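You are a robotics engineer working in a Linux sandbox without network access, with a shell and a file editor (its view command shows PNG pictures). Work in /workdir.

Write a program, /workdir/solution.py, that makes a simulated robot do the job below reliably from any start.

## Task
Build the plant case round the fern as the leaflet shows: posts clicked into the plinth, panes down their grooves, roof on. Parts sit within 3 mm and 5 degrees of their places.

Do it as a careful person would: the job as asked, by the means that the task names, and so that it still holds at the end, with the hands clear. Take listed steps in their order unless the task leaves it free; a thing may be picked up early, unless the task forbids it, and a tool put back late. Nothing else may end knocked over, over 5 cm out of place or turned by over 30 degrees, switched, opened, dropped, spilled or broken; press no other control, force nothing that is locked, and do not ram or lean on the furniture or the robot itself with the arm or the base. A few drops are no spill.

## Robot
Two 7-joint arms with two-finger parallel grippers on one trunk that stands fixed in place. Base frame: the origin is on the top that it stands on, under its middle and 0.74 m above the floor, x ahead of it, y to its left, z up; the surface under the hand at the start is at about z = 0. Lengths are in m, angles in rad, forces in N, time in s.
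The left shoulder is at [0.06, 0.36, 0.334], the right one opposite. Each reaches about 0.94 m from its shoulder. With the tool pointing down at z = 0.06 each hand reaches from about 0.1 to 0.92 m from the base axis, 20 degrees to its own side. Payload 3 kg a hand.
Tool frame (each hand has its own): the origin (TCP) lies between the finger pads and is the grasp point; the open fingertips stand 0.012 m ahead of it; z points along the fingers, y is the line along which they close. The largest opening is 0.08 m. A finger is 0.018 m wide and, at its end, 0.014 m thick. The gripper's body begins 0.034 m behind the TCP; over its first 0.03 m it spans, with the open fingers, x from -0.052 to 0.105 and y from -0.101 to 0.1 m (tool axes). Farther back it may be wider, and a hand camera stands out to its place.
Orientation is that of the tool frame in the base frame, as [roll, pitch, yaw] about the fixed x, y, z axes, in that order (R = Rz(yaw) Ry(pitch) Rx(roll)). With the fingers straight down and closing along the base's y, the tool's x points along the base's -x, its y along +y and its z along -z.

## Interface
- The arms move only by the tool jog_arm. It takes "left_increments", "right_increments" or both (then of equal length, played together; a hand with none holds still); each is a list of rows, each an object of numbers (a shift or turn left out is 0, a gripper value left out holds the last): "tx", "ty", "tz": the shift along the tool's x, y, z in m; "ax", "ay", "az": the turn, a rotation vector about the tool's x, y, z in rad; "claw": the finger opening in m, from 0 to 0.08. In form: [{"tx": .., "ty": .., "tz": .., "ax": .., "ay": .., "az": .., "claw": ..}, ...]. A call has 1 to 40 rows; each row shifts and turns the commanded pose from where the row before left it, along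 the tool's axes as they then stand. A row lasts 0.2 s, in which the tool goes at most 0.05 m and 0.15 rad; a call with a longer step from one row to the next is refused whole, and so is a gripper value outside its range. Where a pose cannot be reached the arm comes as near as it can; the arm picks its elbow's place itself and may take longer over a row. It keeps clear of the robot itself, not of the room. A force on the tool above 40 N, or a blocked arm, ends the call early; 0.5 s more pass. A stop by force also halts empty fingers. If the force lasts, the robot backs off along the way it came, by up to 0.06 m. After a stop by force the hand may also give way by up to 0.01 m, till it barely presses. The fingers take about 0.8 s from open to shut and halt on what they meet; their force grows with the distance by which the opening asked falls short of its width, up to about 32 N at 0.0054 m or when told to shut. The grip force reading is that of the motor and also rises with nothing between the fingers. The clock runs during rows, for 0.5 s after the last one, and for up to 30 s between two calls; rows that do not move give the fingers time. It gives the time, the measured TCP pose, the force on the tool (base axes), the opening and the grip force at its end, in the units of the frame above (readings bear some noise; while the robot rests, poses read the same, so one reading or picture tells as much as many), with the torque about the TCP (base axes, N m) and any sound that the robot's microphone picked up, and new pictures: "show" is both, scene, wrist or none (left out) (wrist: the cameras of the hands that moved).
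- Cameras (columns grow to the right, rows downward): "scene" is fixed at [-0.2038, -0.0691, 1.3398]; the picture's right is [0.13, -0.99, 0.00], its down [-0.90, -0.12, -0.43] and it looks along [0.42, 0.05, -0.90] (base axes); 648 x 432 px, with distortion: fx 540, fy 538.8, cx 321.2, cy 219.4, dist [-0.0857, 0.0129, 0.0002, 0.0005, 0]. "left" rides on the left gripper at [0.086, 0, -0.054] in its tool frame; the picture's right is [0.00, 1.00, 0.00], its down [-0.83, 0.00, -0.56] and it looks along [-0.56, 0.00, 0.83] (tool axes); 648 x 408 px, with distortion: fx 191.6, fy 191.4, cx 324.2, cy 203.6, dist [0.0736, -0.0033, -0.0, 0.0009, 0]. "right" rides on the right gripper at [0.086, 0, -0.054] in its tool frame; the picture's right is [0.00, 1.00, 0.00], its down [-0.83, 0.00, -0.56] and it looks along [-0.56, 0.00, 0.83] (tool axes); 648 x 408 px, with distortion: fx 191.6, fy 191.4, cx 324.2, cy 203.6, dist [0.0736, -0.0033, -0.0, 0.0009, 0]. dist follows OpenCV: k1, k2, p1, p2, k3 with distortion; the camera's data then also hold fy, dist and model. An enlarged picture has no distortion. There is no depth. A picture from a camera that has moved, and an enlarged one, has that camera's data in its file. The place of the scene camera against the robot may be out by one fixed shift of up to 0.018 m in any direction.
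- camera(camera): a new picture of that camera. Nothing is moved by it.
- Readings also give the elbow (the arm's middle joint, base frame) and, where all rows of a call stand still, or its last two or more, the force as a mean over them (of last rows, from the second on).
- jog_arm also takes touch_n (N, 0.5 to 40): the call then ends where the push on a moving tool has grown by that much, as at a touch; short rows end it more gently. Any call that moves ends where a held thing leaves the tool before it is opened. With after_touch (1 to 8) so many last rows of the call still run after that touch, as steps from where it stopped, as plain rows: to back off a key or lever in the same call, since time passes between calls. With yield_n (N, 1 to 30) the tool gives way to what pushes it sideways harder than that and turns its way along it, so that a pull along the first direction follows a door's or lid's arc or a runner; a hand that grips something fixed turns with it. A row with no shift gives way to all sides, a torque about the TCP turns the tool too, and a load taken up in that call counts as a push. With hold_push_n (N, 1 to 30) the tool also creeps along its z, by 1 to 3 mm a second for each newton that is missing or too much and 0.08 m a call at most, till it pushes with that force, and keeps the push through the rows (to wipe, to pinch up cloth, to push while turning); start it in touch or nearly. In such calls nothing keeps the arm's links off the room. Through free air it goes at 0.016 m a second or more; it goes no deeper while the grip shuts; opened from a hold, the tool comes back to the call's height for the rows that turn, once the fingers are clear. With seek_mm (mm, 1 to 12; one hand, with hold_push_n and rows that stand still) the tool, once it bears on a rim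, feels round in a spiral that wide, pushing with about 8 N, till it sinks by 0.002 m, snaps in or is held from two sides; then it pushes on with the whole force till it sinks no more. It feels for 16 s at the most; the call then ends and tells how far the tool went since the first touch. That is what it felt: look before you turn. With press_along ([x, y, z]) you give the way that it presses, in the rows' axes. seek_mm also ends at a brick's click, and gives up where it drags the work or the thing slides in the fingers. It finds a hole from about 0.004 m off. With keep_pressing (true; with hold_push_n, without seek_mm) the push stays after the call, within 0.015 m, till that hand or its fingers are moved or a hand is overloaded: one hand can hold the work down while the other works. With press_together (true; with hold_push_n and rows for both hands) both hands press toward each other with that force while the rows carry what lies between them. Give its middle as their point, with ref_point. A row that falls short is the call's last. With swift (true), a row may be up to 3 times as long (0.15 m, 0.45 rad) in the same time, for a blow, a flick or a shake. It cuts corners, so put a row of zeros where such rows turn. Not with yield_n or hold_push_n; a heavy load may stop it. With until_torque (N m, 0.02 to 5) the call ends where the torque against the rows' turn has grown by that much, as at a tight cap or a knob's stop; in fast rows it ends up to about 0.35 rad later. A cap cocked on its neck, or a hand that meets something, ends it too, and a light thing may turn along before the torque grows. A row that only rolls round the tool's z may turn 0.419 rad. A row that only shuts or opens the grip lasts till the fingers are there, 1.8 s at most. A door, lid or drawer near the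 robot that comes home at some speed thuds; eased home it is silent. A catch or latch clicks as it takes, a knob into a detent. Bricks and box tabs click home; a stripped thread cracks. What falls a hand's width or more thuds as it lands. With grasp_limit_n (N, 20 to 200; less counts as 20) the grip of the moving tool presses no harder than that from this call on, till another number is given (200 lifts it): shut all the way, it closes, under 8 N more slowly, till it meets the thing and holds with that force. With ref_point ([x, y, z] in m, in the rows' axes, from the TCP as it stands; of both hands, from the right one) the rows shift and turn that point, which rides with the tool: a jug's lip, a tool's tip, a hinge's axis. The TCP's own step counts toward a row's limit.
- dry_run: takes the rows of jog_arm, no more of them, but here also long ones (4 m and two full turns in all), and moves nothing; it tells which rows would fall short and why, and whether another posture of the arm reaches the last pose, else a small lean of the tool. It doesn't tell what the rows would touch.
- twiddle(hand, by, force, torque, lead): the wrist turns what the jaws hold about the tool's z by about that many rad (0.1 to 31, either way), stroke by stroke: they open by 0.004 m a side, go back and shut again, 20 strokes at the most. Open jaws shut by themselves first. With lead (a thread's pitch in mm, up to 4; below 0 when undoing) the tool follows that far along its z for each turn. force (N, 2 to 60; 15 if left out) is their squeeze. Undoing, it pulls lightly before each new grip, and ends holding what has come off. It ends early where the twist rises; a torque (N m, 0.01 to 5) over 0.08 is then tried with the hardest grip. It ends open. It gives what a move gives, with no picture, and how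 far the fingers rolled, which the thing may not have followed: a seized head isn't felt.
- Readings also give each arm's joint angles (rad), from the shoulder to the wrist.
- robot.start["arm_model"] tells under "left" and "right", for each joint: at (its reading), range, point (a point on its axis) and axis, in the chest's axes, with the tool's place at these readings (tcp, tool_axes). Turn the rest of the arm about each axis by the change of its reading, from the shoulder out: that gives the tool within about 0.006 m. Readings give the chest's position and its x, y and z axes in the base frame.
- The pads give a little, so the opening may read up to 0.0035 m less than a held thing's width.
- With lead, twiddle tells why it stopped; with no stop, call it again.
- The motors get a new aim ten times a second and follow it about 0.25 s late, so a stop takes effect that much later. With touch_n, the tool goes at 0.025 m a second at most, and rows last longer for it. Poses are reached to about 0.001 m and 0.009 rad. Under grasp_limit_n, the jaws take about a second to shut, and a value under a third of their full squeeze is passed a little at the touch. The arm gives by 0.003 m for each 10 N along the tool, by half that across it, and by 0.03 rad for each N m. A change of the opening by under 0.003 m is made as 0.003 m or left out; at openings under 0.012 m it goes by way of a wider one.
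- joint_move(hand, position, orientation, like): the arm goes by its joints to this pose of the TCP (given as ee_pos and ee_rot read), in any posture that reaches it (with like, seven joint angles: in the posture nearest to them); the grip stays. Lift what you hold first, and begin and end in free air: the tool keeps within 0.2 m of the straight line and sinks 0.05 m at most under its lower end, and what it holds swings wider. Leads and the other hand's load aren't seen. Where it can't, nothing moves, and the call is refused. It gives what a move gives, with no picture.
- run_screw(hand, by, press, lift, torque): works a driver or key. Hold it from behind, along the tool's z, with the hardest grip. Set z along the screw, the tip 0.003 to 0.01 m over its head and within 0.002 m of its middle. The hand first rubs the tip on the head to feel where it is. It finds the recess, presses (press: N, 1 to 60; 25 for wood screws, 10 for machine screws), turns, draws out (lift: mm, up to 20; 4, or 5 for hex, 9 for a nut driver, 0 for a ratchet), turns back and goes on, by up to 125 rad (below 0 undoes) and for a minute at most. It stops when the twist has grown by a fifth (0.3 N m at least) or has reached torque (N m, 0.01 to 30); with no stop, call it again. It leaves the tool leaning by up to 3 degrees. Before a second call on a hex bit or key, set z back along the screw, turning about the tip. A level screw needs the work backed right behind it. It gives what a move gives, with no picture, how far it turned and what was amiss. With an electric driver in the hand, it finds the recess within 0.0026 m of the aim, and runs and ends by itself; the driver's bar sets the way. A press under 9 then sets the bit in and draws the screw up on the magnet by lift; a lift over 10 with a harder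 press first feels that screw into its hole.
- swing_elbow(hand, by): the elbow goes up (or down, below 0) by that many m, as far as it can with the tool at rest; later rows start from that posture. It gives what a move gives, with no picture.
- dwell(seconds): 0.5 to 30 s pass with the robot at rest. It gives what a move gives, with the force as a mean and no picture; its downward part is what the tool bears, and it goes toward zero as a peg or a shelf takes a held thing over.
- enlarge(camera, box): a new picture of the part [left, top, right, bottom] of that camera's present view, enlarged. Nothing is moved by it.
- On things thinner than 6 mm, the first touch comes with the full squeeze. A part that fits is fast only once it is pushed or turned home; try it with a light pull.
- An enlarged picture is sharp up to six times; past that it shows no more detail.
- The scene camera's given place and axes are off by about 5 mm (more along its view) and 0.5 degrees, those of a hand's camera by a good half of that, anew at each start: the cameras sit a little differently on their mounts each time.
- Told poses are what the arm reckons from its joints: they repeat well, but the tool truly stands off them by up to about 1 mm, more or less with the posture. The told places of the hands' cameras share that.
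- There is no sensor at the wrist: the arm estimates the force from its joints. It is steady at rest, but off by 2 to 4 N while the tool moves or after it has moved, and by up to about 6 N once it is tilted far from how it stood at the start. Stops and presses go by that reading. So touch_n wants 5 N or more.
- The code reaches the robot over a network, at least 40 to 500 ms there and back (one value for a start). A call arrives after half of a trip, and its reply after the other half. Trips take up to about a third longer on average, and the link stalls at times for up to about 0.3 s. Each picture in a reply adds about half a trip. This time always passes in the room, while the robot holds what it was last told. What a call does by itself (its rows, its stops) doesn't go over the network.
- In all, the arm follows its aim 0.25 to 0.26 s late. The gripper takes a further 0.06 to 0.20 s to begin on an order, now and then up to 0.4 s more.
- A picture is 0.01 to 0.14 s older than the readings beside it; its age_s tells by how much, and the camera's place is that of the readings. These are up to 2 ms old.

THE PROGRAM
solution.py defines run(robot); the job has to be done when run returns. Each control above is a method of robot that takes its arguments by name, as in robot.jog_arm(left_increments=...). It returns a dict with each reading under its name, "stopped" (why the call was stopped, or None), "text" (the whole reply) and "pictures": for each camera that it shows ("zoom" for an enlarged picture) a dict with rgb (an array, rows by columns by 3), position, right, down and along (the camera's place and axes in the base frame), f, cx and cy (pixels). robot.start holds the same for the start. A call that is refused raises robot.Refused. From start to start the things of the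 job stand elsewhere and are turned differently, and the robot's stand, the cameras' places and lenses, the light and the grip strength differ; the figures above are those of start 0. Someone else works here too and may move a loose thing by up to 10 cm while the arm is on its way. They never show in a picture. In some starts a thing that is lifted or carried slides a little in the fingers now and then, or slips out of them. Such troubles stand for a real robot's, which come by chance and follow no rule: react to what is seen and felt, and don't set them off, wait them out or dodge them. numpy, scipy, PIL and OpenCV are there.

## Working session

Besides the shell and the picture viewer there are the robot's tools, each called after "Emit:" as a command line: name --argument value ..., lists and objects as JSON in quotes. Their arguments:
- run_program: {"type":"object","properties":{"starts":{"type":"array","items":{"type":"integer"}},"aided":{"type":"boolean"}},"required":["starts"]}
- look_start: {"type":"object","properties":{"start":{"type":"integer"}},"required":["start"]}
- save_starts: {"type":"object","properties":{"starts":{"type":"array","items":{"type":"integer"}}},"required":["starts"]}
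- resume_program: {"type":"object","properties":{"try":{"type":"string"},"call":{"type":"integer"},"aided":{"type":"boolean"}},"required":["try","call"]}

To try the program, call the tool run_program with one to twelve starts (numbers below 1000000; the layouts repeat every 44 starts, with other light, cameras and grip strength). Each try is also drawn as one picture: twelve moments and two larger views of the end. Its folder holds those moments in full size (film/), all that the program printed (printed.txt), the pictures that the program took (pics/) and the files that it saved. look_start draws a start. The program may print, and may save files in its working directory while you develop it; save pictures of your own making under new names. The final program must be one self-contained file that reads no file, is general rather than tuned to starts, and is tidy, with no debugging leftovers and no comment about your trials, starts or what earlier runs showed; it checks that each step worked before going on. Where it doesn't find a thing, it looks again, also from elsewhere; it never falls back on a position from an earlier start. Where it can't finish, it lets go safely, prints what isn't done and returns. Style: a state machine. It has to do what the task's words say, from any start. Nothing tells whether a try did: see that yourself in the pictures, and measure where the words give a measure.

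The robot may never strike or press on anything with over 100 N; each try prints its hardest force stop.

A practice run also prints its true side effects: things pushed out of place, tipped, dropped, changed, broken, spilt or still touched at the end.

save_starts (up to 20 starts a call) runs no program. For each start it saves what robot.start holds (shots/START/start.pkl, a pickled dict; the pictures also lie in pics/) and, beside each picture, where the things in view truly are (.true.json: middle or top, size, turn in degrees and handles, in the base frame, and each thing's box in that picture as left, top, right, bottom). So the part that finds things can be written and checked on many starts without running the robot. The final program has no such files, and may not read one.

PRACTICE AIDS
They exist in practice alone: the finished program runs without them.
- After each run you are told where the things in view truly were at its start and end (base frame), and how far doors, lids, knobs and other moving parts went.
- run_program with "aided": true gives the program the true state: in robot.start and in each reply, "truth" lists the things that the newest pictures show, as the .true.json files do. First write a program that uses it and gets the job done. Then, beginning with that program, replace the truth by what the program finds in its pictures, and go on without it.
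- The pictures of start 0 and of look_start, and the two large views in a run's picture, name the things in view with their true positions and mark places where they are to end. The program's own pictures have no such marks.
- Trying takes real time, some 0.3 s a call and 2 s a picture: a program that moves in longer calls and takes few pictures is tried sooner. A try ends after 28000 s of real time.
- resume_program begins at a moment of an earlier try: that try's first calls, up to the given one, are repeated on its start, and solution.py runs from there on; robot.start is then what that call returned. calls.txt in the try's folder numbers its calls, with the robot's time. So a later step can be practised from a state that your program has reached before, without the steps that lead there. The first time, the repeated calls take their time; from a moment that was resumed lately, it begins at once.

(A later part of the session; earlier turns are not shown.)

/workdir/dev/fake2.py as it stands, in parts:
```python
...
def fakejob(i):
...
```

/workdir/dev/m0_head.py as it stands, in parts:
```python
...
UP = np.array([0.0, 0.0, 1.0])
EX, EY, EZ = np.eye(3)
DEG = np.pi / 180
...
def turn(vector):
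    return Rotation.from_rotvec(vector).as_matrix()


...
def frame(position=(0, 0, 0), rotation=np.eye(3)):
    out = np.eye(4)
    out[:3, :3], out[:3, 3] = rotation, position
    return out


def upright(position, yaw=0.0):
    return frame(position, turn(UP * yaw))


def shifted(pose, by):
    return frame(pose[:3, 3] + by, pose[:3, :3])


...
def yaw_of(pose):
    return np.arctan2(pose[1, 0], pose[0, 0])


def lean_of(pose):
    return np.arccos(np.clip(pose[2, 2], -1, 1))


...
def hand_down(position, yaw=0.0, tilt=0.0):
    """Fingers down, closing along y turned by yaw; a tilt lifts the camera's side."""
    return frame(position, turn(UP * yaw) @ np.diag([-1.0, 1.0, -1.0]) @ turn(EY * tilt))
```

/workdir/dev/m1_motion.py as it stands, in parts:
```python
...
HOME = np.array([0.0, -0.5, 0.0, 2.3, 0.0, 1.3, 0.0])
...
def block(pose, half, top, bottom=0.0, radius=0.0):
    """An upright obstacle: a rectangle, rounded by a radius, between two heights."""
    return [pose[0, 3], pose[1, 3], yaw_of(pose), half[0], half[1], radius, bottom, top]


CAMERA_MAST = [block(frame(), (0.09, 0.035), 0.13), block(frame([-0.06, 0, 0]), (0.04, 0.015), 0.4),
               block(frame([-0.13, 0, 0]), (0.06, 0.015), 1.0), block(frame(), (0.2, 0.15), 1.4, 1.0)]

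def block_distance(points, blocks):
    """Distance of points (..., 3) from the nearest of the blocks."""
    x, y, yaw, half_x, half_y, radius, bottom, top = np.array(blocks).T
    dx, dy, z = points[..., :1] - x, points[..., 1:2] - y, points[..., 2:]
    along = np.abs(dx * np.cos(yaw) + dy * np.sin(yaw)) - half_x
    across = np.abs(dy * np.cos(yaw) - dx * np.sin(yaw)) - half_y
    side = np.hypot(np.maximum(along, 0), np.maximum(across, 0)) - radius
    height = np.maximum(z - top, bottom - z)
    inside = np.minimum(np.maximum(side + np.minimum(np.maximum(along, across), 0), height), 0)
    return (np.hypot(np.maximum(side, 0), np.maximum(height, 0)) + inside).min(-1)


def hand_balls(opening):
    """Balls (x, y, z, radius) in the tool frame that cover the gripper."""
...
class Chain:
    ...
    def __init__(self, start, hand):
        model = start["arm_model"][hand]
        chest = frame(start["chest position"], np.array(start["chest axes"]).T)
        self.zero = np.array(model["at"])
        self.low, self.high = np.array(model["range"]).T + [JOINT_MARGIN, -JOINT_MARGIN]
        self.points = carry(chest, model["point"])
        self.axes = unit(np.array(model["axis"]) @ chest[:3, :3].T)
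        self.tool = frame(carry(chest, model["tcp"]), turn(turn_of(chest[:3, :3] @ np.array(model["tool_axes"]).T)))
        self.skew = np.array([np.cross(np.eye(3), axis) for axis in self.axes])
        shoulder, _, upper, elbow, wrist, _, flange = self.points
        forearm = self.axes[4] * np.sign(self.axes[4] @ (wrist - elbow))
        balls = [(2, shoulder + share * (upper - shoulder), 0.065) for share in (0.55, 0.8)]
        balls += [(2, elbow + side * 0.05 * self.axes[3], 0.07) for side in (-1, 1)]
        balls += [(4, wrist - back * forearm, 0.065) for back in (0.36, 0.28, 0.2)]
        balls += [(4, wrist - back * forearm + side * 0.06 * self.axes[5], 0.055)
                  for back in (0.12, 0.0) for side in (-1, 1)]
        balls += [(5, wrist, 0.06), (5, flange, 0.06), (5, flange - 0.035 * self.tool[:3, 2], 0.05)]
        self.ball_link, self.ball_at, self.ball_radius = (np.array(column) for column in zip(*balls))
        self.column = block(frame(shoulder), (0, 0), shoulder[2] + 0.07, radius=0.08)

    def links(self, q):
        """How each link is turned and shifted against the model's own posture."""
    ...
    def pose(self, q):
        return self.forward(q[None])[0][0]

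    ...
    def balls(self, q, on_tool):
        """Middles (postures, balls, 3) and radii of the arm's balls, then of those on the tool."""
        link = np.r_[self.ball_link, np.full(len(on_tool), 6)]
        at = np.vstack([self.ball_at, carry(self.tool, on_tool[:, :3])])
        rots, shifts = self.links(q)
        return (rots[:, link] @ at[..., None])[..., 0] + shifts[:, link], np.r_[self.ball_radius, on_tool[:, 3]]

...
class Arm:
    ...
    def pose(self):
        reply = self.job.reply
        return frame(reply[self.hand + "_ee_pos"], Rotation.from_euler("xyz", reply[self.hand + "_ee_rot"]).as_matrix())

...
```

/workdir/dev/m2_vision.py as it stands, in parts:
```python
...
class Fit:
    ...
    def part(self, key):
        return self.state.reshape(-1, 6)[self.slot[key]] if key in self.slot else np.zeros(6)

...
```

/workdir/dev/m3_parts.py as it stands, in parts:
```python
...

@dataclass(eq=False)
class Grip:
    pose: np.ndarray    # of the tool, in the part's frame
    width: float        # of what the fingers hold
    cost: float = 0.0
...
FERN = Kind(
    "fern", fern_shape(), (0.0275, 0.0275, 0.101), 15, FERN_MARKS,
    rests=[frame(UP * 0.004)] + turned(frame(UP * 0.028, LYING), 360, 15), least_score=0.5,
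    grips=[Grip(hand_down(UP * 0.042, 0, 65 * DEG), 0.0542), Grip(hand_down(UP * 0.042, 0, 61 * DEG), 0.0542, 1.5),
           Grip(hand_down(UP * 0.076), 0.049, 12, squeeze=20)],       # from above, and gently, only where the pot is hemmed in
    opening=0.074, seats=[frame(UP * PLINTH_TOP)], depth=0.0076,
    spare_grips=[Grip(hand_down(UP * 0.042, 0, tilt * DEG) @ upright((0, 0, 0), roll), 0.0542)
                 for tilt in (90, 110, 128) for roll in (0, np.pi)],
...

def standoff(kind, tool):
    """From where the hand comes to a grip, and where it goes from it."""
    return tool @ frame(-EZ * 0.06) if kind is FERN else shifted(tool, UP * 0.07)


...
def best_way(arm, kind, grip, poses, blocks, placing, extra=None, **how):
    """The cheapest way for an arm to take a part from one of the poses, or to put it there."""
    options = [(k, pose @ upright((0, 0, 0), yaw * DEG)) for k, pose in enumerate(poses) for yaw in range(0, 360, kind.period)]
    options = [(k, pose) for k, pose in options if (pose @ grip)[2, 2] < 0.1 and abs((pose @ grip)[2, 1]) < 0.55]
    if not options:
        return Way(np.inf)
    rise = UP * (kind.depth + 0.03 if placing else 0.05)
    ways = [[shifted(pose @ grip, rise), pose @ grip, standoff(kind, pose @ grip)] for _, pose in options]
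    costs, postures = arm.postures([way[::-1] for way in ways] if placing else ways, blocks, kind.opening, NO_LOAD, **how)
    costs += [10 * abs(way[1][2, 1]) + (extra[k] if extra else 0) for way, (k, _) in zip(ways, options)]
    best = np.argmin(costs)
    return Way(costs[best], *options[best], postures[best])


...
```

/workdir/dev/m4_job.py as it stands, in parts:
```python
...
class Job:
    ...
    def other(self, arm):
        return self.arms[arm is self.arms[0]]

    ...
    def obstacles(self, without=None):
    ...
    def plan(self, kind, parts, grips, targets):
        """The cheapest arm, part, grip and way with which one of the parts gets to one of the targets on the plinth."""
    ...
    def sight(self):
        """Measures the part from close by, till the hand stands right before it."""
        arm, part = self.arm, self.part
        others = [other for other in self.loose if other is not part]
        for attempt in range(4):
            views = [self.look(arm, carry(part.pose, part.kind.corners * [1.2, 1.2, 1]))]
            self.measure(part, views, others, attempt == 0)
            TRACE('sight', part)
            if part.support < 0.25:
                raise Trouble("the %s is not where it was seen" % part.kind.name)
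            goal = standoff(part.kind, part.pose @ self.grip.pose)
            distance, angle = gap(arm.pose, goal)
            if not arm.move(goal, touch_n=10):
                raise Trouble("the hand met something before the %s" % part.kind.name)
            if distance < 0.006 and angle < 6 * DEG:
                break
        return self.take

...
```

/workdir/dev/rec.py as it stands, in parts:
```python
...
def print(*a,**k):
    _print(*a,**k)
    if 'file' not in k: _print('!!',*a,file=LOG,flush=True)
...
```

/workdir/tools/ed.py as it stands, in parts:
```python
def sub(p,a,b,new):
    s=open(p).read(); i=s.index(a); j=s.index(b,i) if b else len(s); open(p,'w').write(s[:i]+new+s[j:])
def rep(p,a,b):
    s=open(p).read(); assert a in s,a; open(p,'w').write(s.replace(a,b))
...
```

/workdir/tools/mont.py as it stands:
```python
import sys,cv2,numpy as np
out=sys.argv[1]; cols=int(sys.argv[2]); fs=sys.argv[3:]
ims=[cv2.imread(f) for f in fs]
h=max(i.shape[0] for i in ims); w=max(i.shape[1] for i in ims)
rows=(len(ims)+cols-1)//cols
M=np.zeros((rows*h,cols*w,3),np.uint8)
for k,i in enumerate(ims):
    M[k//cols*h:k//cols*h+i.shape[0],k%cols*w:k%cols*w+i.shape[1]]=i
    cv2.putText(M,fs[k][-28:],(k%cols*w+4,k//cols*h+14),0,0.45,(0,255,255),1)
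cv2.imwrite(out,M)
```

```bash
cd /workdir && cat dev/rec.py dev/vt.py dev/vt2.py dev/fake2.py tools/ed.py; sed -n 30,40p runs/017_start1/calls.txt | cut -c1-200; sed -n 36,46p runs/017_start41/calls.txt | cut -c1-200
```

```text
# ---- development only: records pictures and calls
import pickle, time, sys, warnings; warnings.simplefilter('ignore')
np.set_printoptions(precision=4,suppress=True,linewidth=200)
LOG=open('log.txt','w'); REC=[None]
def _pp(p): return '%s rot %s'%(np.round(p[:3,3]*1000,1),np.round(Rotation.from_matrix(p[:3,:3]).as_euler('xyz',degrees=True),2))
def _s(x):
    if isinstance(x,Body): return '<%s %s%s sup %.2f/%.0f>'%(x.kind.name if hasattr(x,'kind') else 'case','held ' if x.held else '',_pp(x.pose),x.support,x.seen)
    if isinstance(x,np.ndarray) and x.shape==(4,4): return _pp(x)
    if isinstance(x,(float,np.floating)): return '%.4f'%x
    return str(x)
NAMES={'fern':'potted button fern','post':'corner post','roof':'hipped roof','long pane':'long pane','short pane':'short pane','case':'slate plinth'}
def TRACE(*a):
    print('  #',*[_s(x) for x in a],file=LOG,flush=True)
    r=REC[0]
    for x in a:
        if isinstance(x,Body) and r.last.get('truth'):
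            k=getattr(x,'kind',None); P=r.job.arm.pose@x.pose if x.held else x.pose; c=carry(P,[0,0,k.size[2]/2 if k else .015])
            T=[t for t in r.last['truth'] if t['name']==NAMES[k.name if k else 'case']]
            if T:
                t=min(T,key=lambda t:np.linalg.norm(t['centre']-c))
                print('    truth',t['name'],t['centre'],'yaw',t['yaw'],'tilt',t['tilt'],'mine-true',np.round((c-t['centre'])*1000,1),'yaw %.1f tilt %.1f'%(yaw_of(P)/DEG,lean_of(P)/DEG),file=LOG,flush=True)
def FIT(f):
    r=REC[0]
    pickle.dump([(t.view.n,t.pixels,(lambda w,s:s*np.exp(-(w/t.sigma)**2/4))(*t.match(np.zeros(len(f.state)),3))) for t in f.last],open('f%03d.pkl'%r.n,'wb'))
    return f
_vi=View.__init__
def _vi2(s,*a): _vi(s,*a); s.n=REC[0].n
View.__init__=_vi2
class Recorder:
    def __init__(s,robot):
        s.robot=robot; s.start=robot.start; s.Refused=robot.Refused; s.last=dict(robot.start); s.n=0; s.job=None; REC[0]=s; s.seen={}
    def __getattr__(s,name):
        def call(**kw):
            f=sys._getframe(1); names=[]
            while f: names.append(f.f_code.co_name); f=f.f_back
            label=names[names.index('run')-1]
            s.n+=1
            try: r=getattr(s.robot,name)(**kw)
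            except s.Refused as e: print(s.n,label,name,'REFUSED',e,{k:np.round(v,2) for k,v in kw.items() if k in('position','like')},'from',np.round(s.last[kw['hand']+'_joint angles'],2) if 'hand' in kw else '',file=LOG,flush=True); s.n-=1; raise
            s.last={**s.last,**r}
            for cam,pic in (r.get('pictures') or {}).items():
                p=dict(pic); p['rgb']=cv2.imencode('.png',pic['rgb'][:,:,::-1])[1]; hand=kw.get('camera',cam); j=s.job
                state=dict(plinth=j.plinth and j.plinth.pose,part=j.part and (j.part.kind.name,j.part.pose,j.part.held),built=[(b.kind.name,b.seat) for b in j.built],loose=[(b.kind.name,b.pose) for b in j.loose])
                pickle.dump(dict(pic=p,hand=hand,label=label,state=state,mount=next((a.mount for a in j.arms if a.hand==hand),np.eye(4)),rep={k:v for k,v in s.last.items() if k not in('pictures','arm_model','text')}),open('v%03d.pkl'%s.n,'wb'))
            h=kw.get('hand') or ('left' if 'left_increments' in kw else 'right' if 'right_increments' in kw else None)
            how={k:v for k,v in kw.items() if k in('touch_n','box','camera')}
            if h:
                A=[a for a in s.job.arms if a.hand==h][0]; E=(np.array(r[h+'_ee_pos'])-(kw['position'] if 'position' in kw else A.aim[:3,3]))*1000
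                how['e']=' '.join('%.1f'%e for e in E)
            if h: print(s.n,label,name[:3],h,'t',r['t'],r[h+'_ee_pos'],r[h+'_ee_rot'],'F',r[h+'_contact_force'],'o',r[h+'_opening'],how or '',(r['stopped'] or '').split(';')[0][:130],'HEARD '+r['heard'] if r.get('heard') else '',file=LOG,flush=True)
            else: print(s.n,label,name,how,'HEARD '+r['heard'] if r.get('heard') else '',file=LOG,flush=True)
            return r
        return call
_print=print
def print(*a,**k):
    _print(*a,**k)
    if 'file' not in k: _print('!!',*a,file=LOG,flush=True)
def run(robot):
    r=Recorder(robot); j=Job(r); r.job=j; j.run(); print('t',r.last['t'],'calls',r.n,'cpu %.0f'%time.process_time())
import pickle,time,sys,json
from types import SimpleNamespace as NS
for m in ('m0_head','m1_motion','m2_vision','m2b_find'): exec(open('/workdir/dev/%s.py'%m).read())
np.set_printoptions(precision=2,suppress=True,linewidth=170)
def load(path,hand):
    d=pickle.load(open(path+'.pkl','rb')); r=d['rep']
    tool=frame(r[hand+'_ee_pos'],Rotation.from_euler('xyz',r[hand+'_ee_rot']).as_matrix())
    v=View(d['pic'],NS(pose=tool,opening=r[hand+'_opening'],mount=np.eye(4))); v.rep=r; return v
def overlay(fit,view,scale=1):
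    im=cv2.resize(view.rgb[:,:,::-1].astype(np.uint8),None,fx=scale,fy=scale,interpolation=cv2.INTER_CUBIC)
    for t in fit.last:
        if t.view is view:
            way,sure=t.match(np.zeros(len(fit.state)),3); g=sure*np.exp(-(way/t.sigma)**2/4)
            for p,s in zip(t.pixels,g):
                q=np.round((p+.5)*scale-.5).astype(int); im[q[1],q[0]]=im[q[1],q[0]+1]=(0,255,255) if s>.4 else (255,0,255)
    return im
def show(ims,cols=2,out='/workdir/view/m1.png'):
    h=max(i.shape[0] for i in ims); w=max(i.shape[1] for i in ims); rows=(len(ims)+cols-1)//cols
    M=np.zeros((rows*h,cols*w,3),np.uint8)
    for k,i in enumerate(ims): M[k//cols*h:k//cols*h+i.shape[0],k%cols*w:k%cols*w+i.shape[1]]=i
    cv2.imwrite(out,M)
def pp(p): return '%s rot %s'%(p[:3,3]*1000,Rotation.from_matrix(p[:3,:3]).as_euler('xyz',degrees=True))
STAND=lambda s,a: np.array([s,s,0,0,0,a])
import glob
def loadv(path):
    d=pickle.load(open(path,'rb')); r=d['rep']; hand=d['hand']; p=d['pic']; p['rgb']=cv2.imdecode(p['rgb'],1)[:,:,::-1]
    tool=frame(r[hand+'_ee_pos'],Rotation.from_euler('xyz',r[hand+'_ee_rot']).as_matrix())
    v=View(p,NS(pose=tool,opening=r[hand+'_opening'],mount=d.get('mount',np.eye(4)))); v.rep=r; v.hand=hand; v.label=d['label']; v.path=path; return v
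def loadrun(run): return [loadv(p) for p in sorted(glob.glob('/workdir/runs/%s/v*.pkl'%run))]
def things(views):
    th={}
    for v in views:
        for t in v.rep.get('truth',[]): th.setdefault(t['name'],{})[tuple(np.round(t['centre'],2))]=t
    return {k:list(x.values()) for k,x in th.items()}
def tpose(t,z=None): return upright([*t['centre'][:2],t['foot_top_z'][0] if z is None else z],t['yaw']*DEG)
def tune(params,objective,step=0.0004,sweeps=2,names=None):
    for s in range(sweeps):
        for k in (names or params):
            c=params[k]; r=[]
            for d in (-step,0,step):
                params[k]=c+d; r.append(objective(params))
            den=r[0]-2*r[1]+r[2]
            d=np.clip(0.5*(r[0]-r[2])/den,-2,2) if den<0 else 2*np.sign(r[2]-r[0])
            params[k]=c+d*step; print(k,'%.2f'%(params[k]*1000),'(%.1f %.1f %.1f)'%tuple(r),end=' | ',flush=True)
        print()
MOUNTS=pickle.load(open('/workdir/dev/mounts.pkl','rb'))

def loadcal(run):
    V=loadrun(run)
    for v in V: v.arm.mount=MOUNTS[run,v.hand]
    return V
exec(open('/workdir/dev/vt.py').read())
for m in ('m3_parts',): exec(open('/workdir/dev/%s.py'%m).read())
KIND={k.name:k for k in KINDS}
def lv(run,n):
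    p='/workdir/runs/%s/v%03d.pkl'%(run,n); v=loadv(p); v.state=pickle.load(open(p,'rb'))['state']; v.n=n; return v
def lvs(run,label=None):
    out=[]
    for p in sorted(glob.glob('/workdir/runs/%s/v*.pkl'%run)):
        d=pickle.load(open(p,'rb'))
        if label is None or d['label'] in label: out.append(lv(run,int(p[-7:-4])))
    return out
def logged(run,n,scale=1):
    v=lv(run,n); im=cv2.resize(v.rgb[:,:,::-1].astype(np.uint8),None,fx=scale,fy=scale,interpolation=cv2.INTER_CUBIC)
    for k in range(n,n+3):
        try: F=pickle.load(open('/workdir/runs/%s/f%03d.pkl'%(run,k),'rb'))
        except FileNotFoundError: continue
        hit=False
        for m,px,g in F:
            if m==n:
                hit=True
                for p,s in zip(px,g):
                    q=np.round((p+.5)*scale-.5).astype(int); im[q[1],q[0]]=im[q[1],q[0]+1]=(0,255,255) if s>.4 else (255,0,255)
        if hit: break
    cv2.putText(im,'%s %d %s'%(run,n,v.label),(4,14),0,.45,(255,255,0)); return im
import pickle,time,sys,json
for m in ('m0_head','m1_motion','m2_vision','m2b_find','m3_parts','m4_job'): exec(open('/workdir/dev/%s.py'%m).read())
np.set_printoptions(precision=3,suppress=True,linewidth=170)
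from types import SimpleNamespace as NS
def TRACE(*a): pass
NM={'potted button fern':FERN,'corner post':POST,'hipped roof':ROOF,'long pane':LONG_PANE,'short pane':SHORT_PANE}
def truth(i):
    th={}
    for c in ['scene','left','right']:
        for t in json.load(open(f'/workdir/shots/{i}/pics/000_{c}.true.json'))['things']:
            th.setdefault(t['name'],{})[tuple(t['centre'])]=t
    return {k:list(v.values()) for k,v in th.items()}
def fakejob(i):
    j=Job(NS(start=pickle.load(open(f'/workdir/shots/{i}/start.pkl','rb')))); th=truth(i); j.th=th
    for a in j.arms: j.reply[a.hand+'_joint angles']=PARKED.tolist()
    tp=lambda t: upright([*t['centre'][:2],t['foot_top_z'][0]],t['yaw']*DEG)
    j.plinth=Body(plinth_shape(),tp(th['slate plinth'][0])); l=th['case leaflet'][0]['centre']
    j.room=leaflet_blocks(l[0]-.088,l[1],LEAFLET_HALF+.08)+[block(frame([0.65, max(0.55, th['hipped roof'][0]['centre'][1] + 0.23), 0]), (0.05, 0.07), 0.6, radius=0.085)]
    for n,k in NM.items():
        for t in th.get(n,[]):
            pose=tp(t)
            if k is FERN and t['tilt']>30: pose=upright(t['centre'],(t['yaw']-90)*DEG)@frame(rotation=turn(EY*t['tilt']*DEG))@frame(-EZ*.0505)
            j.loose.append(Part(k,pose))
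    return j
def sub(p,a,b,new):
    s=open(p).read(); i=s.index(a); j=s.index(b,i) if b else len(s); open(p,'w').write(s[:i]+new+s[j:])
def rep(p,a,b):
    s=open(p).read(); assert a in s,a; open(p,'w').write(s.replace(a,b))
H='/workdir/dev/m0_head.py'; M='/workdir/dev/m1_motion.py'; V='/workdir/dev/m2_vision.py'; F='/workdir/dev/m2b_find.py'; J='/workdir/dev/m4_job.py'; P='/workdir/dev/m3_parts.py'; R='/workdir/dev/rec.py'
30 53.3 s jog_arm
31 53.4 s enlarge
32 71.5 s joint_move
33 74.6 s joint_move
34 75.6 s jog_arm
35 75.7 s enlarge
36 76.9 s jog_arm
37 79.6 s jog_arm
38 80.4 s jog_arm
39 82.0 s jog_arm
40 84.2 s joint_move
36 66.9 s joint_move
37 67.9 s jog_arm
38 67.9 s enlarge
39 69.2 s jog_arm
40 69.2 s enlarge
41 70.2 s jog_arm
42 72.0 s jog_arm
43 72.8 s jog_arm
44 74.4 s jog_arm
45 75.8 s joint_move
46 77.3 s joint_move
```

Emit:
resume_program --try "017_start1" --call 36

```text
start 1: the program ran to its end; ended at 80 s after 3 calls; force stops 0; side effects: none; picture: runs/018_start1/film.png
truly, at the start (base frame, m): slate plinth middle [0.385, -0.036, 0.015], turned 32.0 degrees; potted button fern middle [0.14, -0.202, 0.027], turned -103.0 degrees; long pane middle [0.489, -0.325, 0.075], turned -90.0 degrees; short pane middle [0.324, -0.325, 0.075], turned -90.0 degrees; short pane middle [0.379, -0.325, 0.075], turned -90.0 degrees; long pane middle [0.434, -0.325, 0.075], turned -90.0 degrees; hipped roof middle [0.407, 0.324, 0.047], turned -18.0 degrees; corner post middle [0.258, 0.394, 0.087], turned -95.0 degrees; corner post middle [0.252, 0.324, 0.087], turned -95.0 degrees; corner post middle [0.247, 0.254, 0.087], turned -95.0 degrees; corner post middle [0.241, 0.184, 0.087], turned -95.0 degrees; case leaflet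 middle [0.64, -0.02, 0.133], turned -90.0 degrees; right case parts board middle [0.37, -0.325, 0.019], turned -90.0 degrees; potted snake plant middle [0.652, 0.535, 0.289], turned 90.0 degrees; left case parts board middle [0.354, 0.281, 0.014], turned -95.0 degrees
truly, at the end (base frame, m): slate plinth middle [0.385, -0.036, 0.015], turned 32.0 degrees; potted button fern middle [0.14, -0.202, 0.027], turned -103.0 degrees; long pane middle [0.489, -0.325, 0.075], turned -90.0 degrees; short pane middle [0.324, -0.325, 0.075], turned -90.0 degrees; short pane middle [0.379, -0.325, 0.075], turned -90.0 degrees; long pane middle [0.434, -0.325, 0.075], turned -90.0 degrees; hipped roof middle [0.407, 0.324, 0.047], turned -18.0 degrees; right case parts board middle [0.37, -0.325, 0.019], turned -90.0 degrees
left hand would fall short: row 6 (row 6: the arm would meet the robot's body; short by 0.01 m and 0.0 rad; no clear posture reaches the last pose from here; it does with the tool turned by [-0.192, 0.052, 0.175] rad about the base axes)
{'stopped': None, 't': 80.0, 'left_ee_pos': [0.1557, -0.2061, 0.0375], 'left_ee_rot': [-3.141, -0.701, 2.918], 'left_contact_force': [-0.1, -1.7, -0.2], 'left_moment': [0.21, -0.08, -0.22], 'left_opening': 0.0739, 'left_finger_force': 0.1, 'left_joint angles': [0.777, 0.838, 0.518, 1.799, 0.234, 1.0, 0.829], 'left_elbow': [0.2329, 0.1329, 0.492], 'left hand out of reach, approached as far as the arm can': "row 6 (row 6: the arm would meet the robot's body; short by 0.01 m and 0.0 rad)", "left joints allow a turn about the tool's z of": [0.0, -0.524]}
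```

Emit:
resume_program --try "017_start41" --call 41

```text
start 41: the program ran to its end; ended at 73 s after 3 calls; force stops 0; side effects: none; picture: runs/019_start41/film.png
truly, at the start (base frame, m): slate plinth middle [0.383, -0.048, 0.015], turned 163.0 degrees; potted button fern middle [0.224, -0.339, 0.06], turned 113.0 degrees; long pane middle [0.488, -0.375, 0.075], turned -90.0 degrees; short pane middle [0.323, -0.375, 0.075], turned -90.0 degrees; short pane middle [0.378, -0.375, 0.075], turned -90.0 degrees; long pane middle [0.433, -0.375, 0.075], turned -90.0 degrees; hipped roof middle [0.438, 0.291, 0.047], turned -75.0 degrees; corner post middle [0.254, 0.356, 0.087], turned -92.0 degrees; corner post middle [0.252, 0.286, 0.087], turned -92.0 degrees; corner post middle [0.249, 0.216, 0.087], turned -92.0 degrees; corner post middle [0.247, 0.146, 0.087], turned -92.0 degrees; case leaflet middle [0.64, -0.07, 0.133], turned -90.0 degrees; potted snake plant middle [0.653, 0.485, 0.289], turned 90.0 degrees; right case parts board middle [0.37, -0.375, 0.019], turned -90.0 degrees; left case parts board middle [0.355, 0.247, 0.014], turned -92.0 degrees
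truly, at the end (base frame, m): slate plinth middle [0.383, -0.048, 0.015], turned 163.0 degrees; potted button fern middle [0.224, -0.339, 0.06], turned 113.0 degrees; long pane middle [0.488, -0.375, 0.075], turned -90.0 degrees; short pane middle [0.323, -0.375, 0.075], turned -90.0 degrees; short pane middle [0.378, -0.375, 0.075], turned -90.0 degrees; long pane middle [0.433, -0.375, 0.075], turned -90.0 degrees; hipped roof middle [0.438, 0.291, 0.047], turned -75.0 degrees; corner post middle [0.254, 0.356, 0.087], turned -92.0 degrees; corner post middle [0.252, 0.286, 0.087], turned -92.0 degrees; corner post middle [0.249, 0.216, 0.087], turned -92.0 degrees; corner post middle [0.247, 0.146, 0.087], turned -92.0 degrees; right case parts board middle [0.37, -0.375, 0.019], turned -90.0 degrees
right hand would fall short: row 4, 5, 6 (row 4: the arm would meet the robot's body; short by 0.01 m and 0.0 rad; no clear posture reaches the last pose from here; it does with the tool turned by [-0.192, 0.07, -0.175] rad about the base axes)
{'stopped': None, 't': 72.7, 'right_ee_pos': [0.2242, -0.3095, 0.0642], 'right_ee_rot': [3.142, -1.133, -1.571], 'right_contact_force': [2.1, 1.5, -1.3], 'right_moment': [-0.21, 0.12, -0.25], 'right_opening': 0.0741, 'right_finger_force': 0.0, 'right_joint angles': [0.262, 0.351, 0.552, 2.815, -0.829, 1.281, 0.113], 'right_elbow': [0.2171, -0.2729, 0.607], 'right hand out of reach, approached as far as the arm can': "row 4 (row 4: the arm would meet the robot's body; short by 0.01 m and 0.0 rad)", "right joints allow a turn about the tool's z of": [1.92, 0.0], 'head pan, tilt': [-0.066, 1.045]}
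```

```bash
cd /workdir
cat > /tmp/t.py <<'E'
exec(open('/workdir/dev/fake2.py').read())
for i,h,q in ((1,0,[0.777, 0.838, 0.518, 1.799, 0.234, 1.0, 0.829]),(41,1,[0.262, 0.351, 0.552, 2.815, -0.829, 1.281, 0.113])):
    j=fakejob(i); A=j.arms[h]; o=j.other(A); q=np.array([q])
    tool=hand_balls(.074); at,r=A.chain.balls(q,tool); at=at[0]
    print(i,A.chain.pose(q[0])[:3,3],'shoulder',A.chain.points[0])
    for name,b in (('own',[A.chain.column]),('other',[o.chain.column]),('mast',CAMERA_MAST)):
        d=block_distance(at,b)-r
        if name=='own': d[:7]=1
        k=np.argsort(d)[:3]; print(' ',name,[(int(x),round(float(d[x]),4),at[x].round(3).tolist(),float(r[x])) for x in k])
E
python3 /tmp/t.py; python3 tools/mont.py view/m1.png 2 runs/018_start1/film/*end* runs/019_start41/film/*end* 2>&1 | tail -1; ls runs/018_start1/film
```

```text
1 [ 0.156 -0.206  0.038] shoulder [0.06  0.36  0.334]
  own [(8, 0.3474, [0.304, -0.056, 0.299], 0.055), (7, 0.3712, [0.221, -0.12, 0.356], 0.055), (56, 0.4079, [0.194, -0.118, 0.078], 0.009)]
  other [(46, 0.02, [0.152, -0.302, 0.077], 0.009), (14, 0.0268, [0.173, -0.292, 0.08], 0.025), (35, 0.0337, [0.17, -0.306, 0.062], 0.009)]
  mast [(56, 0.1243, [0.194, -0.118, 0.078], 0.009), (32, 0.1308, [0.209, -0.136, 0.081], 0.025), (55, 0.1335, [0.19, -0.137, 0.078], 0.009)]
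41 [ 0.224 -0.31   0.064] shoulder [ 0.06  -0.36   0.334]
  own [(56, 0.0194, [0.13, -0.277, 0.093], 0.009), (32, 0.026, [0.144, -0.259, 0.088], 0.025), (45, 0.0273, [0.13, -0.267, 0.071], 0.009)]
  other [(10, 0.3996, [0.174, -0.162, 0.237], 0.055), (11, 0.4076, [0.234, -0.159, 0.231], 0.06), (8, 0.4195, [0.187, -0.18, 0.355], 0.055)]
  mast [(10, 0.1316, [0.174, -0.162, 0.237], 0.055), (34, 0.1454, [0.144, -0.197, 0.117], 0.025), (60, 0.1481, [0.224, -0.179, 0.126], 0.048)]
AttributeError: 'NoneType' object has no attribute 'shape'
00_0s.png
01_5s.png
02_10s.png
03_16s.png
04_27s.png
05_35s.png
06_40s.png
07_45s.png
08_53s.png
09_72s.png
10_77s.png
11_80s.png
```

```bash
cd /workdir && python3 - <<'E'
exec(open('tools/ed.py').read())
rep(M,"radius=0.08)\n\n    def links","radius=0.101)\n\n    def links")
sub(M,"CAMERA_MAST = ","\n\ndef block_distance",'''CAMERA_MAST = [block(frame(), (0.09, 0.035), 0.13, radius=0.02), block(frame([-0.06, 0, 0]), (0.04, 0.015), 0.4, radius=0.02),
               block(frame([-0.13, 0, 0]), (0.06, 0.015), 1.0, radius=0.02), block(frame(), (0.2, 0.15), 1.4, 1.0)]
''')
E
cat > dev/t_plan.py <<'E'
exec(open('/workdir/dev/fake2.py').read())
for i in map(int,sys.argv[1:]):
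    j=fakejob(i); f=[p for p in j.loose if p.kind is FERN]
    if not f: print(i,'no fern'); continue
    if i in (2,6,16,43): f[0].pose=f[0].pose@frame(EZ*.101,turn(EY*np.pi))
    t=time.time(); out=[]
    import builtins
    def TRACE(*a): out.append(a)
    p=j.plan(FERN,f,FERN.grips,FERN.seats); how='seat'
    if p is None: p=j.plan(FERN,f,FERN.spare_grips,FERN.asides); how='aside'
    print(i,f[0].pose[:3,3],'lean %.0f'%(lean_of(f[0].pose)/DEG),how,p and (p[0].hand,(FERN.grips+FERN.spare_grips).index(p[2]),'cost %.1f'%out[-1][3]),'%.1fs'%(time.time()-t),flush=True)
E
(python3 dev/t_plan.py $(seq 0 21) > /tmp/a.txt &  python3 dev/t_plan.py $(seq 22 43) > /tmp/b.txt; wait); cat /tmp/a.txt /tmp/b.txt
```

```text
0 [ 0.302 -0.24   0.009] lean 0 seat ('left', 0, 'cost 2.9') 2.9s
1 [ 0.189 -0.213  0.027] lean 90 aside None 29.3s
2 [ 0.246 -0.192  0.027] lean 90 seat ('right', 0, 'cost 4.0') 2.3s
3 [ 0.248 -0.253  0.009] lean 0 seat ('right', 0, 'cost 2.1') 2.4s
4 [ 0.214 -0.196  0.009] lean 0 seat ('left', 2, 'cost 13.0') 2.6s
5 no fern
6 [ 0.207 -0.243  0.025] lean 88 aside None 23.8s
7 [ 0.203 -0.202  0.027] lean 90 aside ('left', 7, 'cost 3.4') 12.7s
8 [ 0.117 -0.23   0.   ] lean 0 seat ('right', 0, 'cost 3.5') 2.2s
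9 [ 0.247 -0.181  0.009] lean 0 seat ('right', 0, 'cost 2.4') 2.0s
10 [ 0.228 -0.268  0.009] lean 0 seat ('right', 0, 'cost 2.1') 2.4s
11 [ 0.266 -0.257  0.009] lean 0 seat ('right', 0, 'cost 2.2') 2.2s
12 no fern
13 [ 0.223 -0.239  0.009] lean 0 seat ('right', 0, 'cost 2.1') 2.0s
14 [ 0.186 -0.208  0.027] lean 90 aside None 27.1s
15 [ 0.237 -0.273  0.009] lean 0 seat ('right', 0, 'cost 2.0') 2.0s
16 [ 0.292 -0.203  0.052] lean 107 aside ('right', 4, 'cost 1.7') 13.0s
17 [ 0.187 -0.2    0.009] lean 0 seat ('right', 0, 'cost 2.7') 2.3s
18 [ 0.174 -0.261  0.   ] lean 0 seat ('right', 0, 'cost 3.3') 2.4s
19 [ 0.252 -0.199  0.027] lean 90 seat ('left', 0, 'cost 3.8') 1.5s
20 no fern
21 [ 0.121 -0.125  0.   ] lean 0 seat ('left', 1, 'cost 3.7') 1.9s
22 [ 0.073 -0.192  0.   ] lean 0 seat ('right', 0, 'cost 3.6') 2.3s
23 [ 0.25  -0.239  0.009] lean 0 seat ('right', 1, 'cost 3.7') 3.2s
24 [ 0.066 -0.172  0.   ] lean 0 seat ('left', 2, 'cost 13.8') 2.8s
25 [ 0.163 -0.246  0.   ] lean 0 seat ('right', 0, 'cost 3.3') 3.4s
26 no fern
27 [ 0.247 -0.223  0.009] lean 0 seat ('right', 0, 'cost 3.1') 3.1s
28 no fern
29 [ 0.157 -0.082  0.   ] lean 0 seat ('left', 0, 'cost 3.6') 2.5s
30 no fern
31 [ 0.24  -0.242  0.009] lean 0 seat ('right', 0, 'cost 2.4') 2.8s
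32 [ 0.148 -0.224  0.   ] lean 0 seat ('right', 0, 'cost 3.4') 2.8s
33 [ 0.178 -0.119  0.027] lean 90 aside ('right', 7, 'cost 3.2') 14.2s
34 no fern
35 [ 0.268 -0.181  0.009] lean 0 seat ('left', 1, 'cost 5.2') 2.3s
36 [ 0.248 -0.166  0.009] lean 0 seat ('right', 0, 'cost 2.3') 2.3s
37 [ 0.243 -0.222  0.009] lean 0 seat ('right', 0, 'cost 2.2') 2.1s
38 [ 0.212 -0.306  0.009] lean 0 seat ('right', 0, 'cost 3.8') 2.5s
39 [ 0.067 -0.17   0.   ] lean 0 seat ('left', 2, 'cost 14.4') 2.9s
40 no fern
41 [ 0.224 -0.339  0.009] lean 0 aside None 25.9s
42 [ 0.101 -0.216  0.   ] lean 0 seat ('right', 0, 'cost 3.3') 2.2s
43 [ 0.17  -0.23   0.027] lean 90 aside None 23.9s
```

```bash
cd /workdir && python3 - <<'E'
exec(open('tools/ed.py').read())
sub(P,"    grips=[Grip(hand_down(UP * 0.042, 0, 65","    opening=0.074",'''    grips=[Grip(hand_down(UP * 0.042, 0, tilt * DEG), 0.0542, cost) for tilt, cost in ((65, 0.0), (61, 1.5), (72, 2.0))]
    + [Grip(hand_down(UP * height, 0, tilt * DEG), 0.049, 12, squeeze=20)       # gently from above, where the pot is hemmed in
       for height, tilt in ((0.076, 0), (0.081, 22))],
''')
sub(P,"    spare_grips=[Grip(hand_down(UP * 0.042","    asides=",'''    spare_grips=[Grip(hand_down(UP * height, 0, tilt * DEG) @ upright((0, 0, 0), roll), width, cost)
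                 for height, width, cost in ((0.042, 0.0542, 0.0), (0.02, 0.0495, 1.0)) for tilt in (95, 128) for roll in (0, np.pi)],
''')
E
(python3 dev/t_plan.py 1 6 7 14 4 > /tmp/a.txt &  python3 dev/t_plan.py 24 33 39 41 43 > /tmp/b.txt; wait); cat /tmp/a.txt /tmp/b.txt
```

```text
1 [ 0.189 -0.213  0.027] lean 90 aside None 36.4s
6 [ 0.207 -0.243  0.025] lean 88 aside None 34.9s
7 [ 0.203 -0.202  0.027] lean 90 aside ('left', 7, 'cost 3.4') 20.4s
14 [ 0.186 -0.208  0.027] lean 90 aside None 35.4s
4 [ 0.214 -0.196  0.009] lean 0 seat ('left', 3, 'cost 13.0') 4.0s
24 [ 0.066 -0.172  0.   ] lean 0 seat ('left', 4, 'cost 14.0') 3.9s
33 [ 0.178 -0.119  0.027] lean 90 aside ('right', 7, 'cost 3.2') 21.8s
39 [ 0.067 -0.17   0.   ] lean 0 seat ('left', 4, 'cost 13.6') 3.6s
41 [ 0.224 -0.339  0.009] lean 0 seat ('left', 4, 'cost 14.6') 3.7s
43 [ 0.17  -0.23   0.027] lean 90 aside ('left', 11, 'cost 4.5') 20.3s
```

```bash
cd /workdir && cat > /tmp/t.py <<'E'
exec(open('/workdir/dev/fake2.py').read())
for i in (1,6,14):
    j=fakejob(i); f=[p for p in j.loose if p.kind is FERN][0]
    if i in (2,6,16,43): f.pose=f.pose@frame(EZ*.101,turn(EY*np.pi))
    print(i,f.pose[:3,3],f.pose[:3,2],'plinth',j.plinth.pose[:2,3],yaw_of(j.plinth.pose)/DEG,[p.pose[:2,3] for p in j.loose if p.kind is SHORT_PANE])
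    T=[j.plinth.pose@a for a in FERN.asides]
    for k,g in enumerate(FERN.spare_grips):
        print('  ',k,[(round(best_way(a,FERN,g.pose,[f.pose],j.obstacles(f),False,tries=32).cost,1),round(best_way(a,FERN,g.pose,T,j.obstacles(f),True,near=HOME,tries=16).cost,1)) for a in j.arms])
E
python3 /tmp/t.py; python3 tools/mont.py view/m1.png 3 shots/{1,6,14,4,24,39}/pics/000_scene.png
```

```text
1 [ 0.189 -0.213  0.027] [-0.974  0.225  0.   ] plinth [ 0.385 -0.036] 31.999999999999993 [array([ 0.324, -0.325]), array([ 0.379, -0.325])]
   0 [(np.float64(inf), np.float64(0.9)), (np.float64(inf), np.float64(1.0))]
   1 [(np.float64(inf), np.float64(0.9)), (np.float64(inf), np.float64(1.0))]
   2 [(np.float64(inf), np.float64(0.9)), (np.float64(inf), np.float64(1.0))]
   3 [(np.float64(inf), np.float64(1.5)), (np.float64(inf), np.float64(1.6))]
   4 [(np.float64(inf), np.float64(0.9)), (np.float64(inf), np.float64(1.0))]
   5 [(np.float64(inf), np.float64(0.9)), (np.float64(inf), np.float64(1.0))]
   6 [(np.float64(inf), np.float64(1.0)), (np.float64(inf), np.float64(1.0))]
   7 [(np.float64(inf), np.float64(1.5)), (np.float64(inf), np.float64(1.6))]
6 [ 0.207 -0.243  0.025] [-0.965  0.259  0.035] plinth [ 0.394 -0.068] 173.0 [array([ 0.324, -0.375]), array([ 0.379, -0.375])]
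   0 [(np.float64(inf), np.float64(1.0)), (np.float64(inf), np.float64(0.9))]
   1 [(np.float64(inf), np.float64(1.0)), (np.float64(inf), np.float64(0.9))]
   2 [(np.float64(inf), np.float64(1.0)), (np.float64(inf), np.float64(0.9))]
   3 [(np.float64(inf), np.float64(1.7)), (np.float64(inf), np.float64(1.7))]
   4 [(np.float64(inf), np.float64(1.0)), (np.float64(inf), np.float64(0.9))]
   5 [(np.float64(inf), np.float64(1.0)), (np.float64(inf), np.float64(0.9))]
   6 [(np.float64(inf), np.float64(1.0)), (np.float64(inf), np.float64(0.9))]
   7 [(np.float64(inf), np.float64(1.6)), (np.float64(inf), np.float64(1.7))]
14 [ 0.186 -0.208  0.027] [-0.993  0.122  0.   ] plinth [0.339 0.02 ] -114.0 [array([ 0.323, -0.275]), array([ 0.378, -0.275])]
   0 [(np.float64(inf), np.float64(0.9)), (np.float64(inf), np.float64(1.0))]
   1 [(np.float64(inf), np.float64(0.9)), (np.float64(inf), np.float64(1.1))]
   2 [(np.float64(inf), np.float64(0.8)), (np.float64(inf), np.float64(0.9))]
   3 [(np.float64(inf), np.float64(1.3)), (np.float64(inf), np.float64(1.3))]
   4 [(np.float64(inf), np.float64(0.9)), (np.float64(inf), np.float64(1.0))]
   5 [(np.float64(inf), np.float64(1.0)), (np.float64(inf), np.float64(1.1))]
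   6 [(np.float64(inf), np.float64(0.8)), (np.float64(inf), np.float64(0.9))]
   7 [(np.float64(inf), np.float64(1.3)), (np.float64(inf), np.float64(1.3))]
```

View /workdir/view/m1.png

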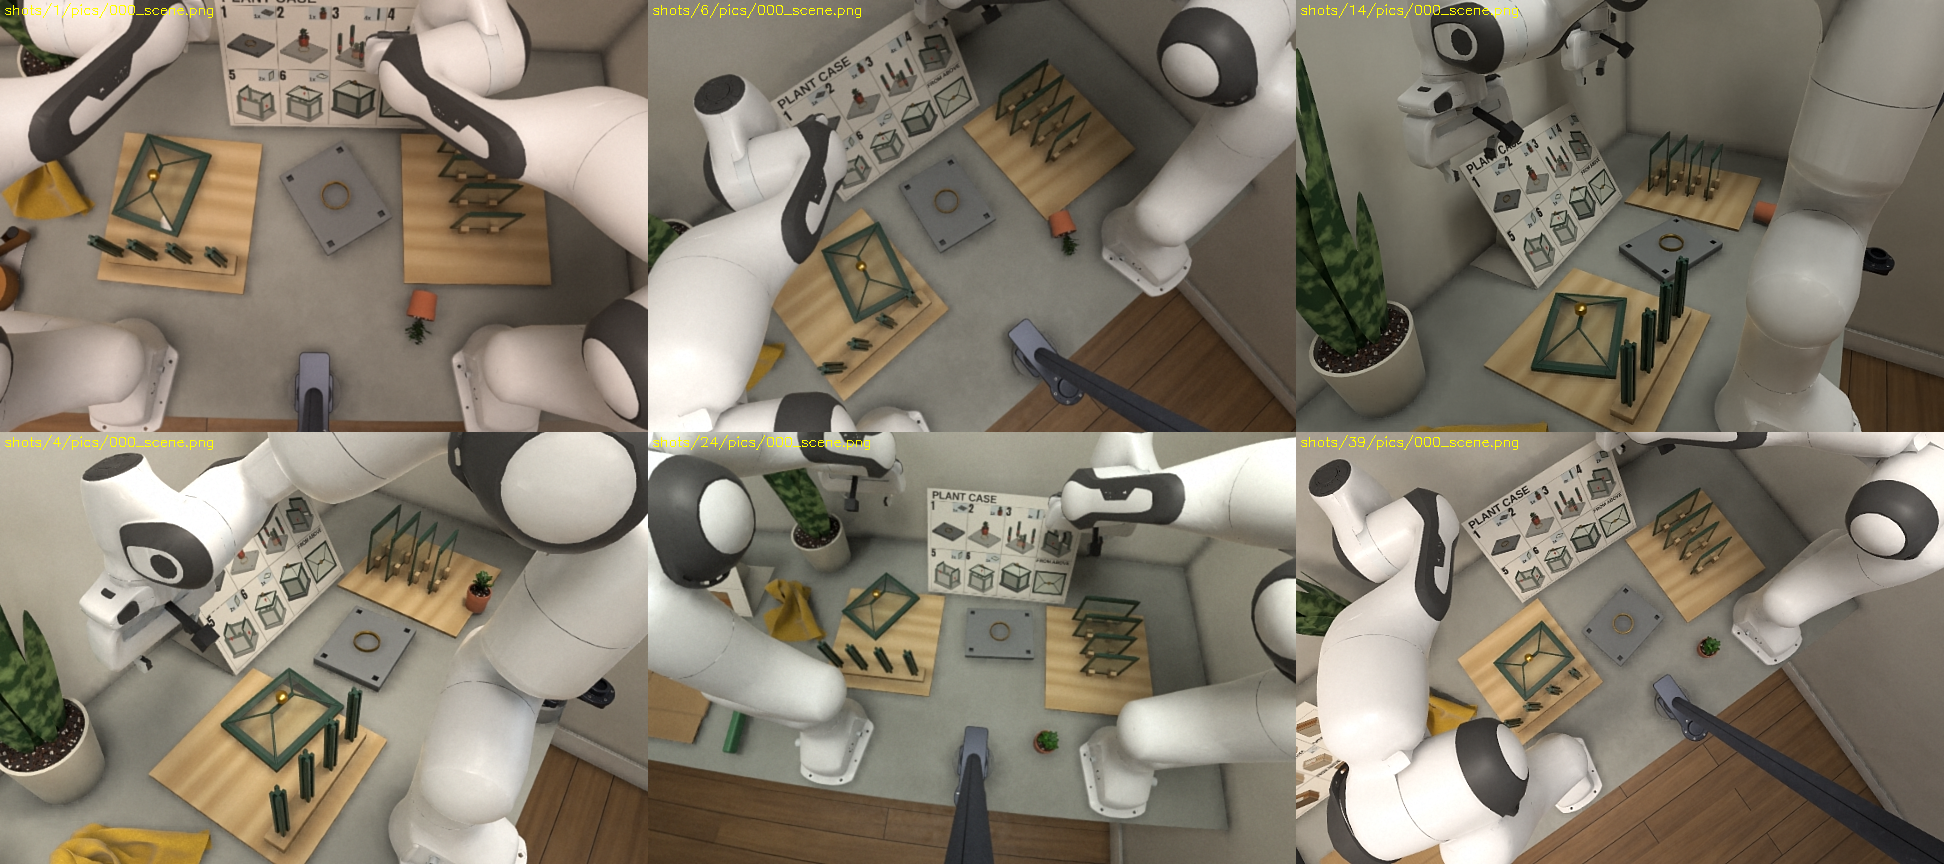

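```bash
cd /workdir && python3 - <<'E'
exec(open('tools/ed.py').read())
sub(P,"def standoff(kind, tool):","\n\n@dataclass\nclass Way",'''def standoff(tool):
    """From where the hand comes to a grip, and where it goes from it: from the side if it lies that flat."""
    return tool @ frame(-EZ * 0.06) if lean_of(tool) < 125 * DEG else shifted(tool, UP * 0.07)
''')
rep(P,"standoff(kind, pose @ grip)","standoff(pose @ grip)")
rep(J,"standoff(part.kind, ","standoff(")
rep(P,"for tilt in (95, 128) for roll","for tilt in (95, 112, 128) for roll")
E
python3 /tmp/t.py | sed 's/np.float64//g'
```

```text
1 [ 0.189 -0.213  0.027] [-0.974  0.225  0.   ] plinth [ 0.385 -0.036] 31.999999999999993 [array([ 0.324, -0.325]), array([ 0.379, -0.325])]
   0 [((inf), (0.9)), ((inf), (1.0))]
   1 [((inf), (0.9)), ((inf), (1.0))]
   2 [((inf), (0.9)), ((inf), (1.0))]
   3 [((inf), (0.9)), ((inf), (1.1))]
   4 [((inf), (0.9)), ((inf), (1.0))]
   5 [((inf), (1.4)), ((inf), (1.4))]
   6 [((inf), (0.9)), ((inf), (1.0))]
   7 [((inf), (0.9)), ((inf), (1.0))]
   8 [((inf), (1.0)), ((inf), (1.0))]
   9 [((inf), (0.9)), ((inf), (1.2))]
   10 [((2.4), (1.0)), ((inf), (1.0))]
   11 [((inf), (1.7)), ((inf), (1.6))]
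6 [ 0.207 -0.243  0.025] [-0.965  0.259  0.035] plinth [ 0.394 -0.068] 173.0 [array([ 0.324, -0.375]), array([ 0.379, -0.375])]
   0 [((inf), (1.0)), ((inf), (0.9))]
   1 [((inf), (1.0)), ((inf), (0.9))]
   2 [((inf), (1.0)), ((inf), (0.9))]
   3 [((inf), (1.3)), ((inf), (1.1))]
   4 [((inf), (1.0)), ((inf), (0.9))]
   5 [((inf), (1.6)), ((inf), (1.7))]
   6 [((inf), (1.0)), ((inf), (0.9))]
   7 [((inf), (1.0)), ((inf), (0.9))]
   8 [((3.0), (1.0)), ((inf), (0.9))]
   9 [((3.1), (1.4)), ((inf), (1.2))]
   10 [((2.6), (1.1)), ((inf), (0.9))]
   11 [((inf), (2.0)), ((inf), (1.7))]
14 [ 0.186 -0.208  0.027] [-0.993  0.122  0.   ] plinth [0.339 0.02 ] -114.0 [array([ 0.323, -0.275]), array([ 0.378, -0.275])]
   0 [((inf), (0.9)), ((inf), (1.0))]
   1 [((inf), (0.9)), ((inf), (1.1))]
   2 [((inf), (0.8)), ((inf), (1.0))]
   3 [((inf), (1.1)), ((inf), (1.1))]
   4 [((inf), (0.8)), ((inf), (0.9))]
   5 [((inf), (1.4)), ((inf), (1.3))]
   6 [((inf), (0.9)), ((inf), (1.0))]
   7 [((inf), (1.0)), ((inf), (1.1))]
   8 [((2.5), (0.8)), ((inf), (0.9))]
   9 [((2.6), (1.1)), ((inf), (1.1))]
   10 [((2.4), (0.8)), ((inf), (0.9))]
   11 [((inf), (1.3)), ((inf), (1.3))]
```

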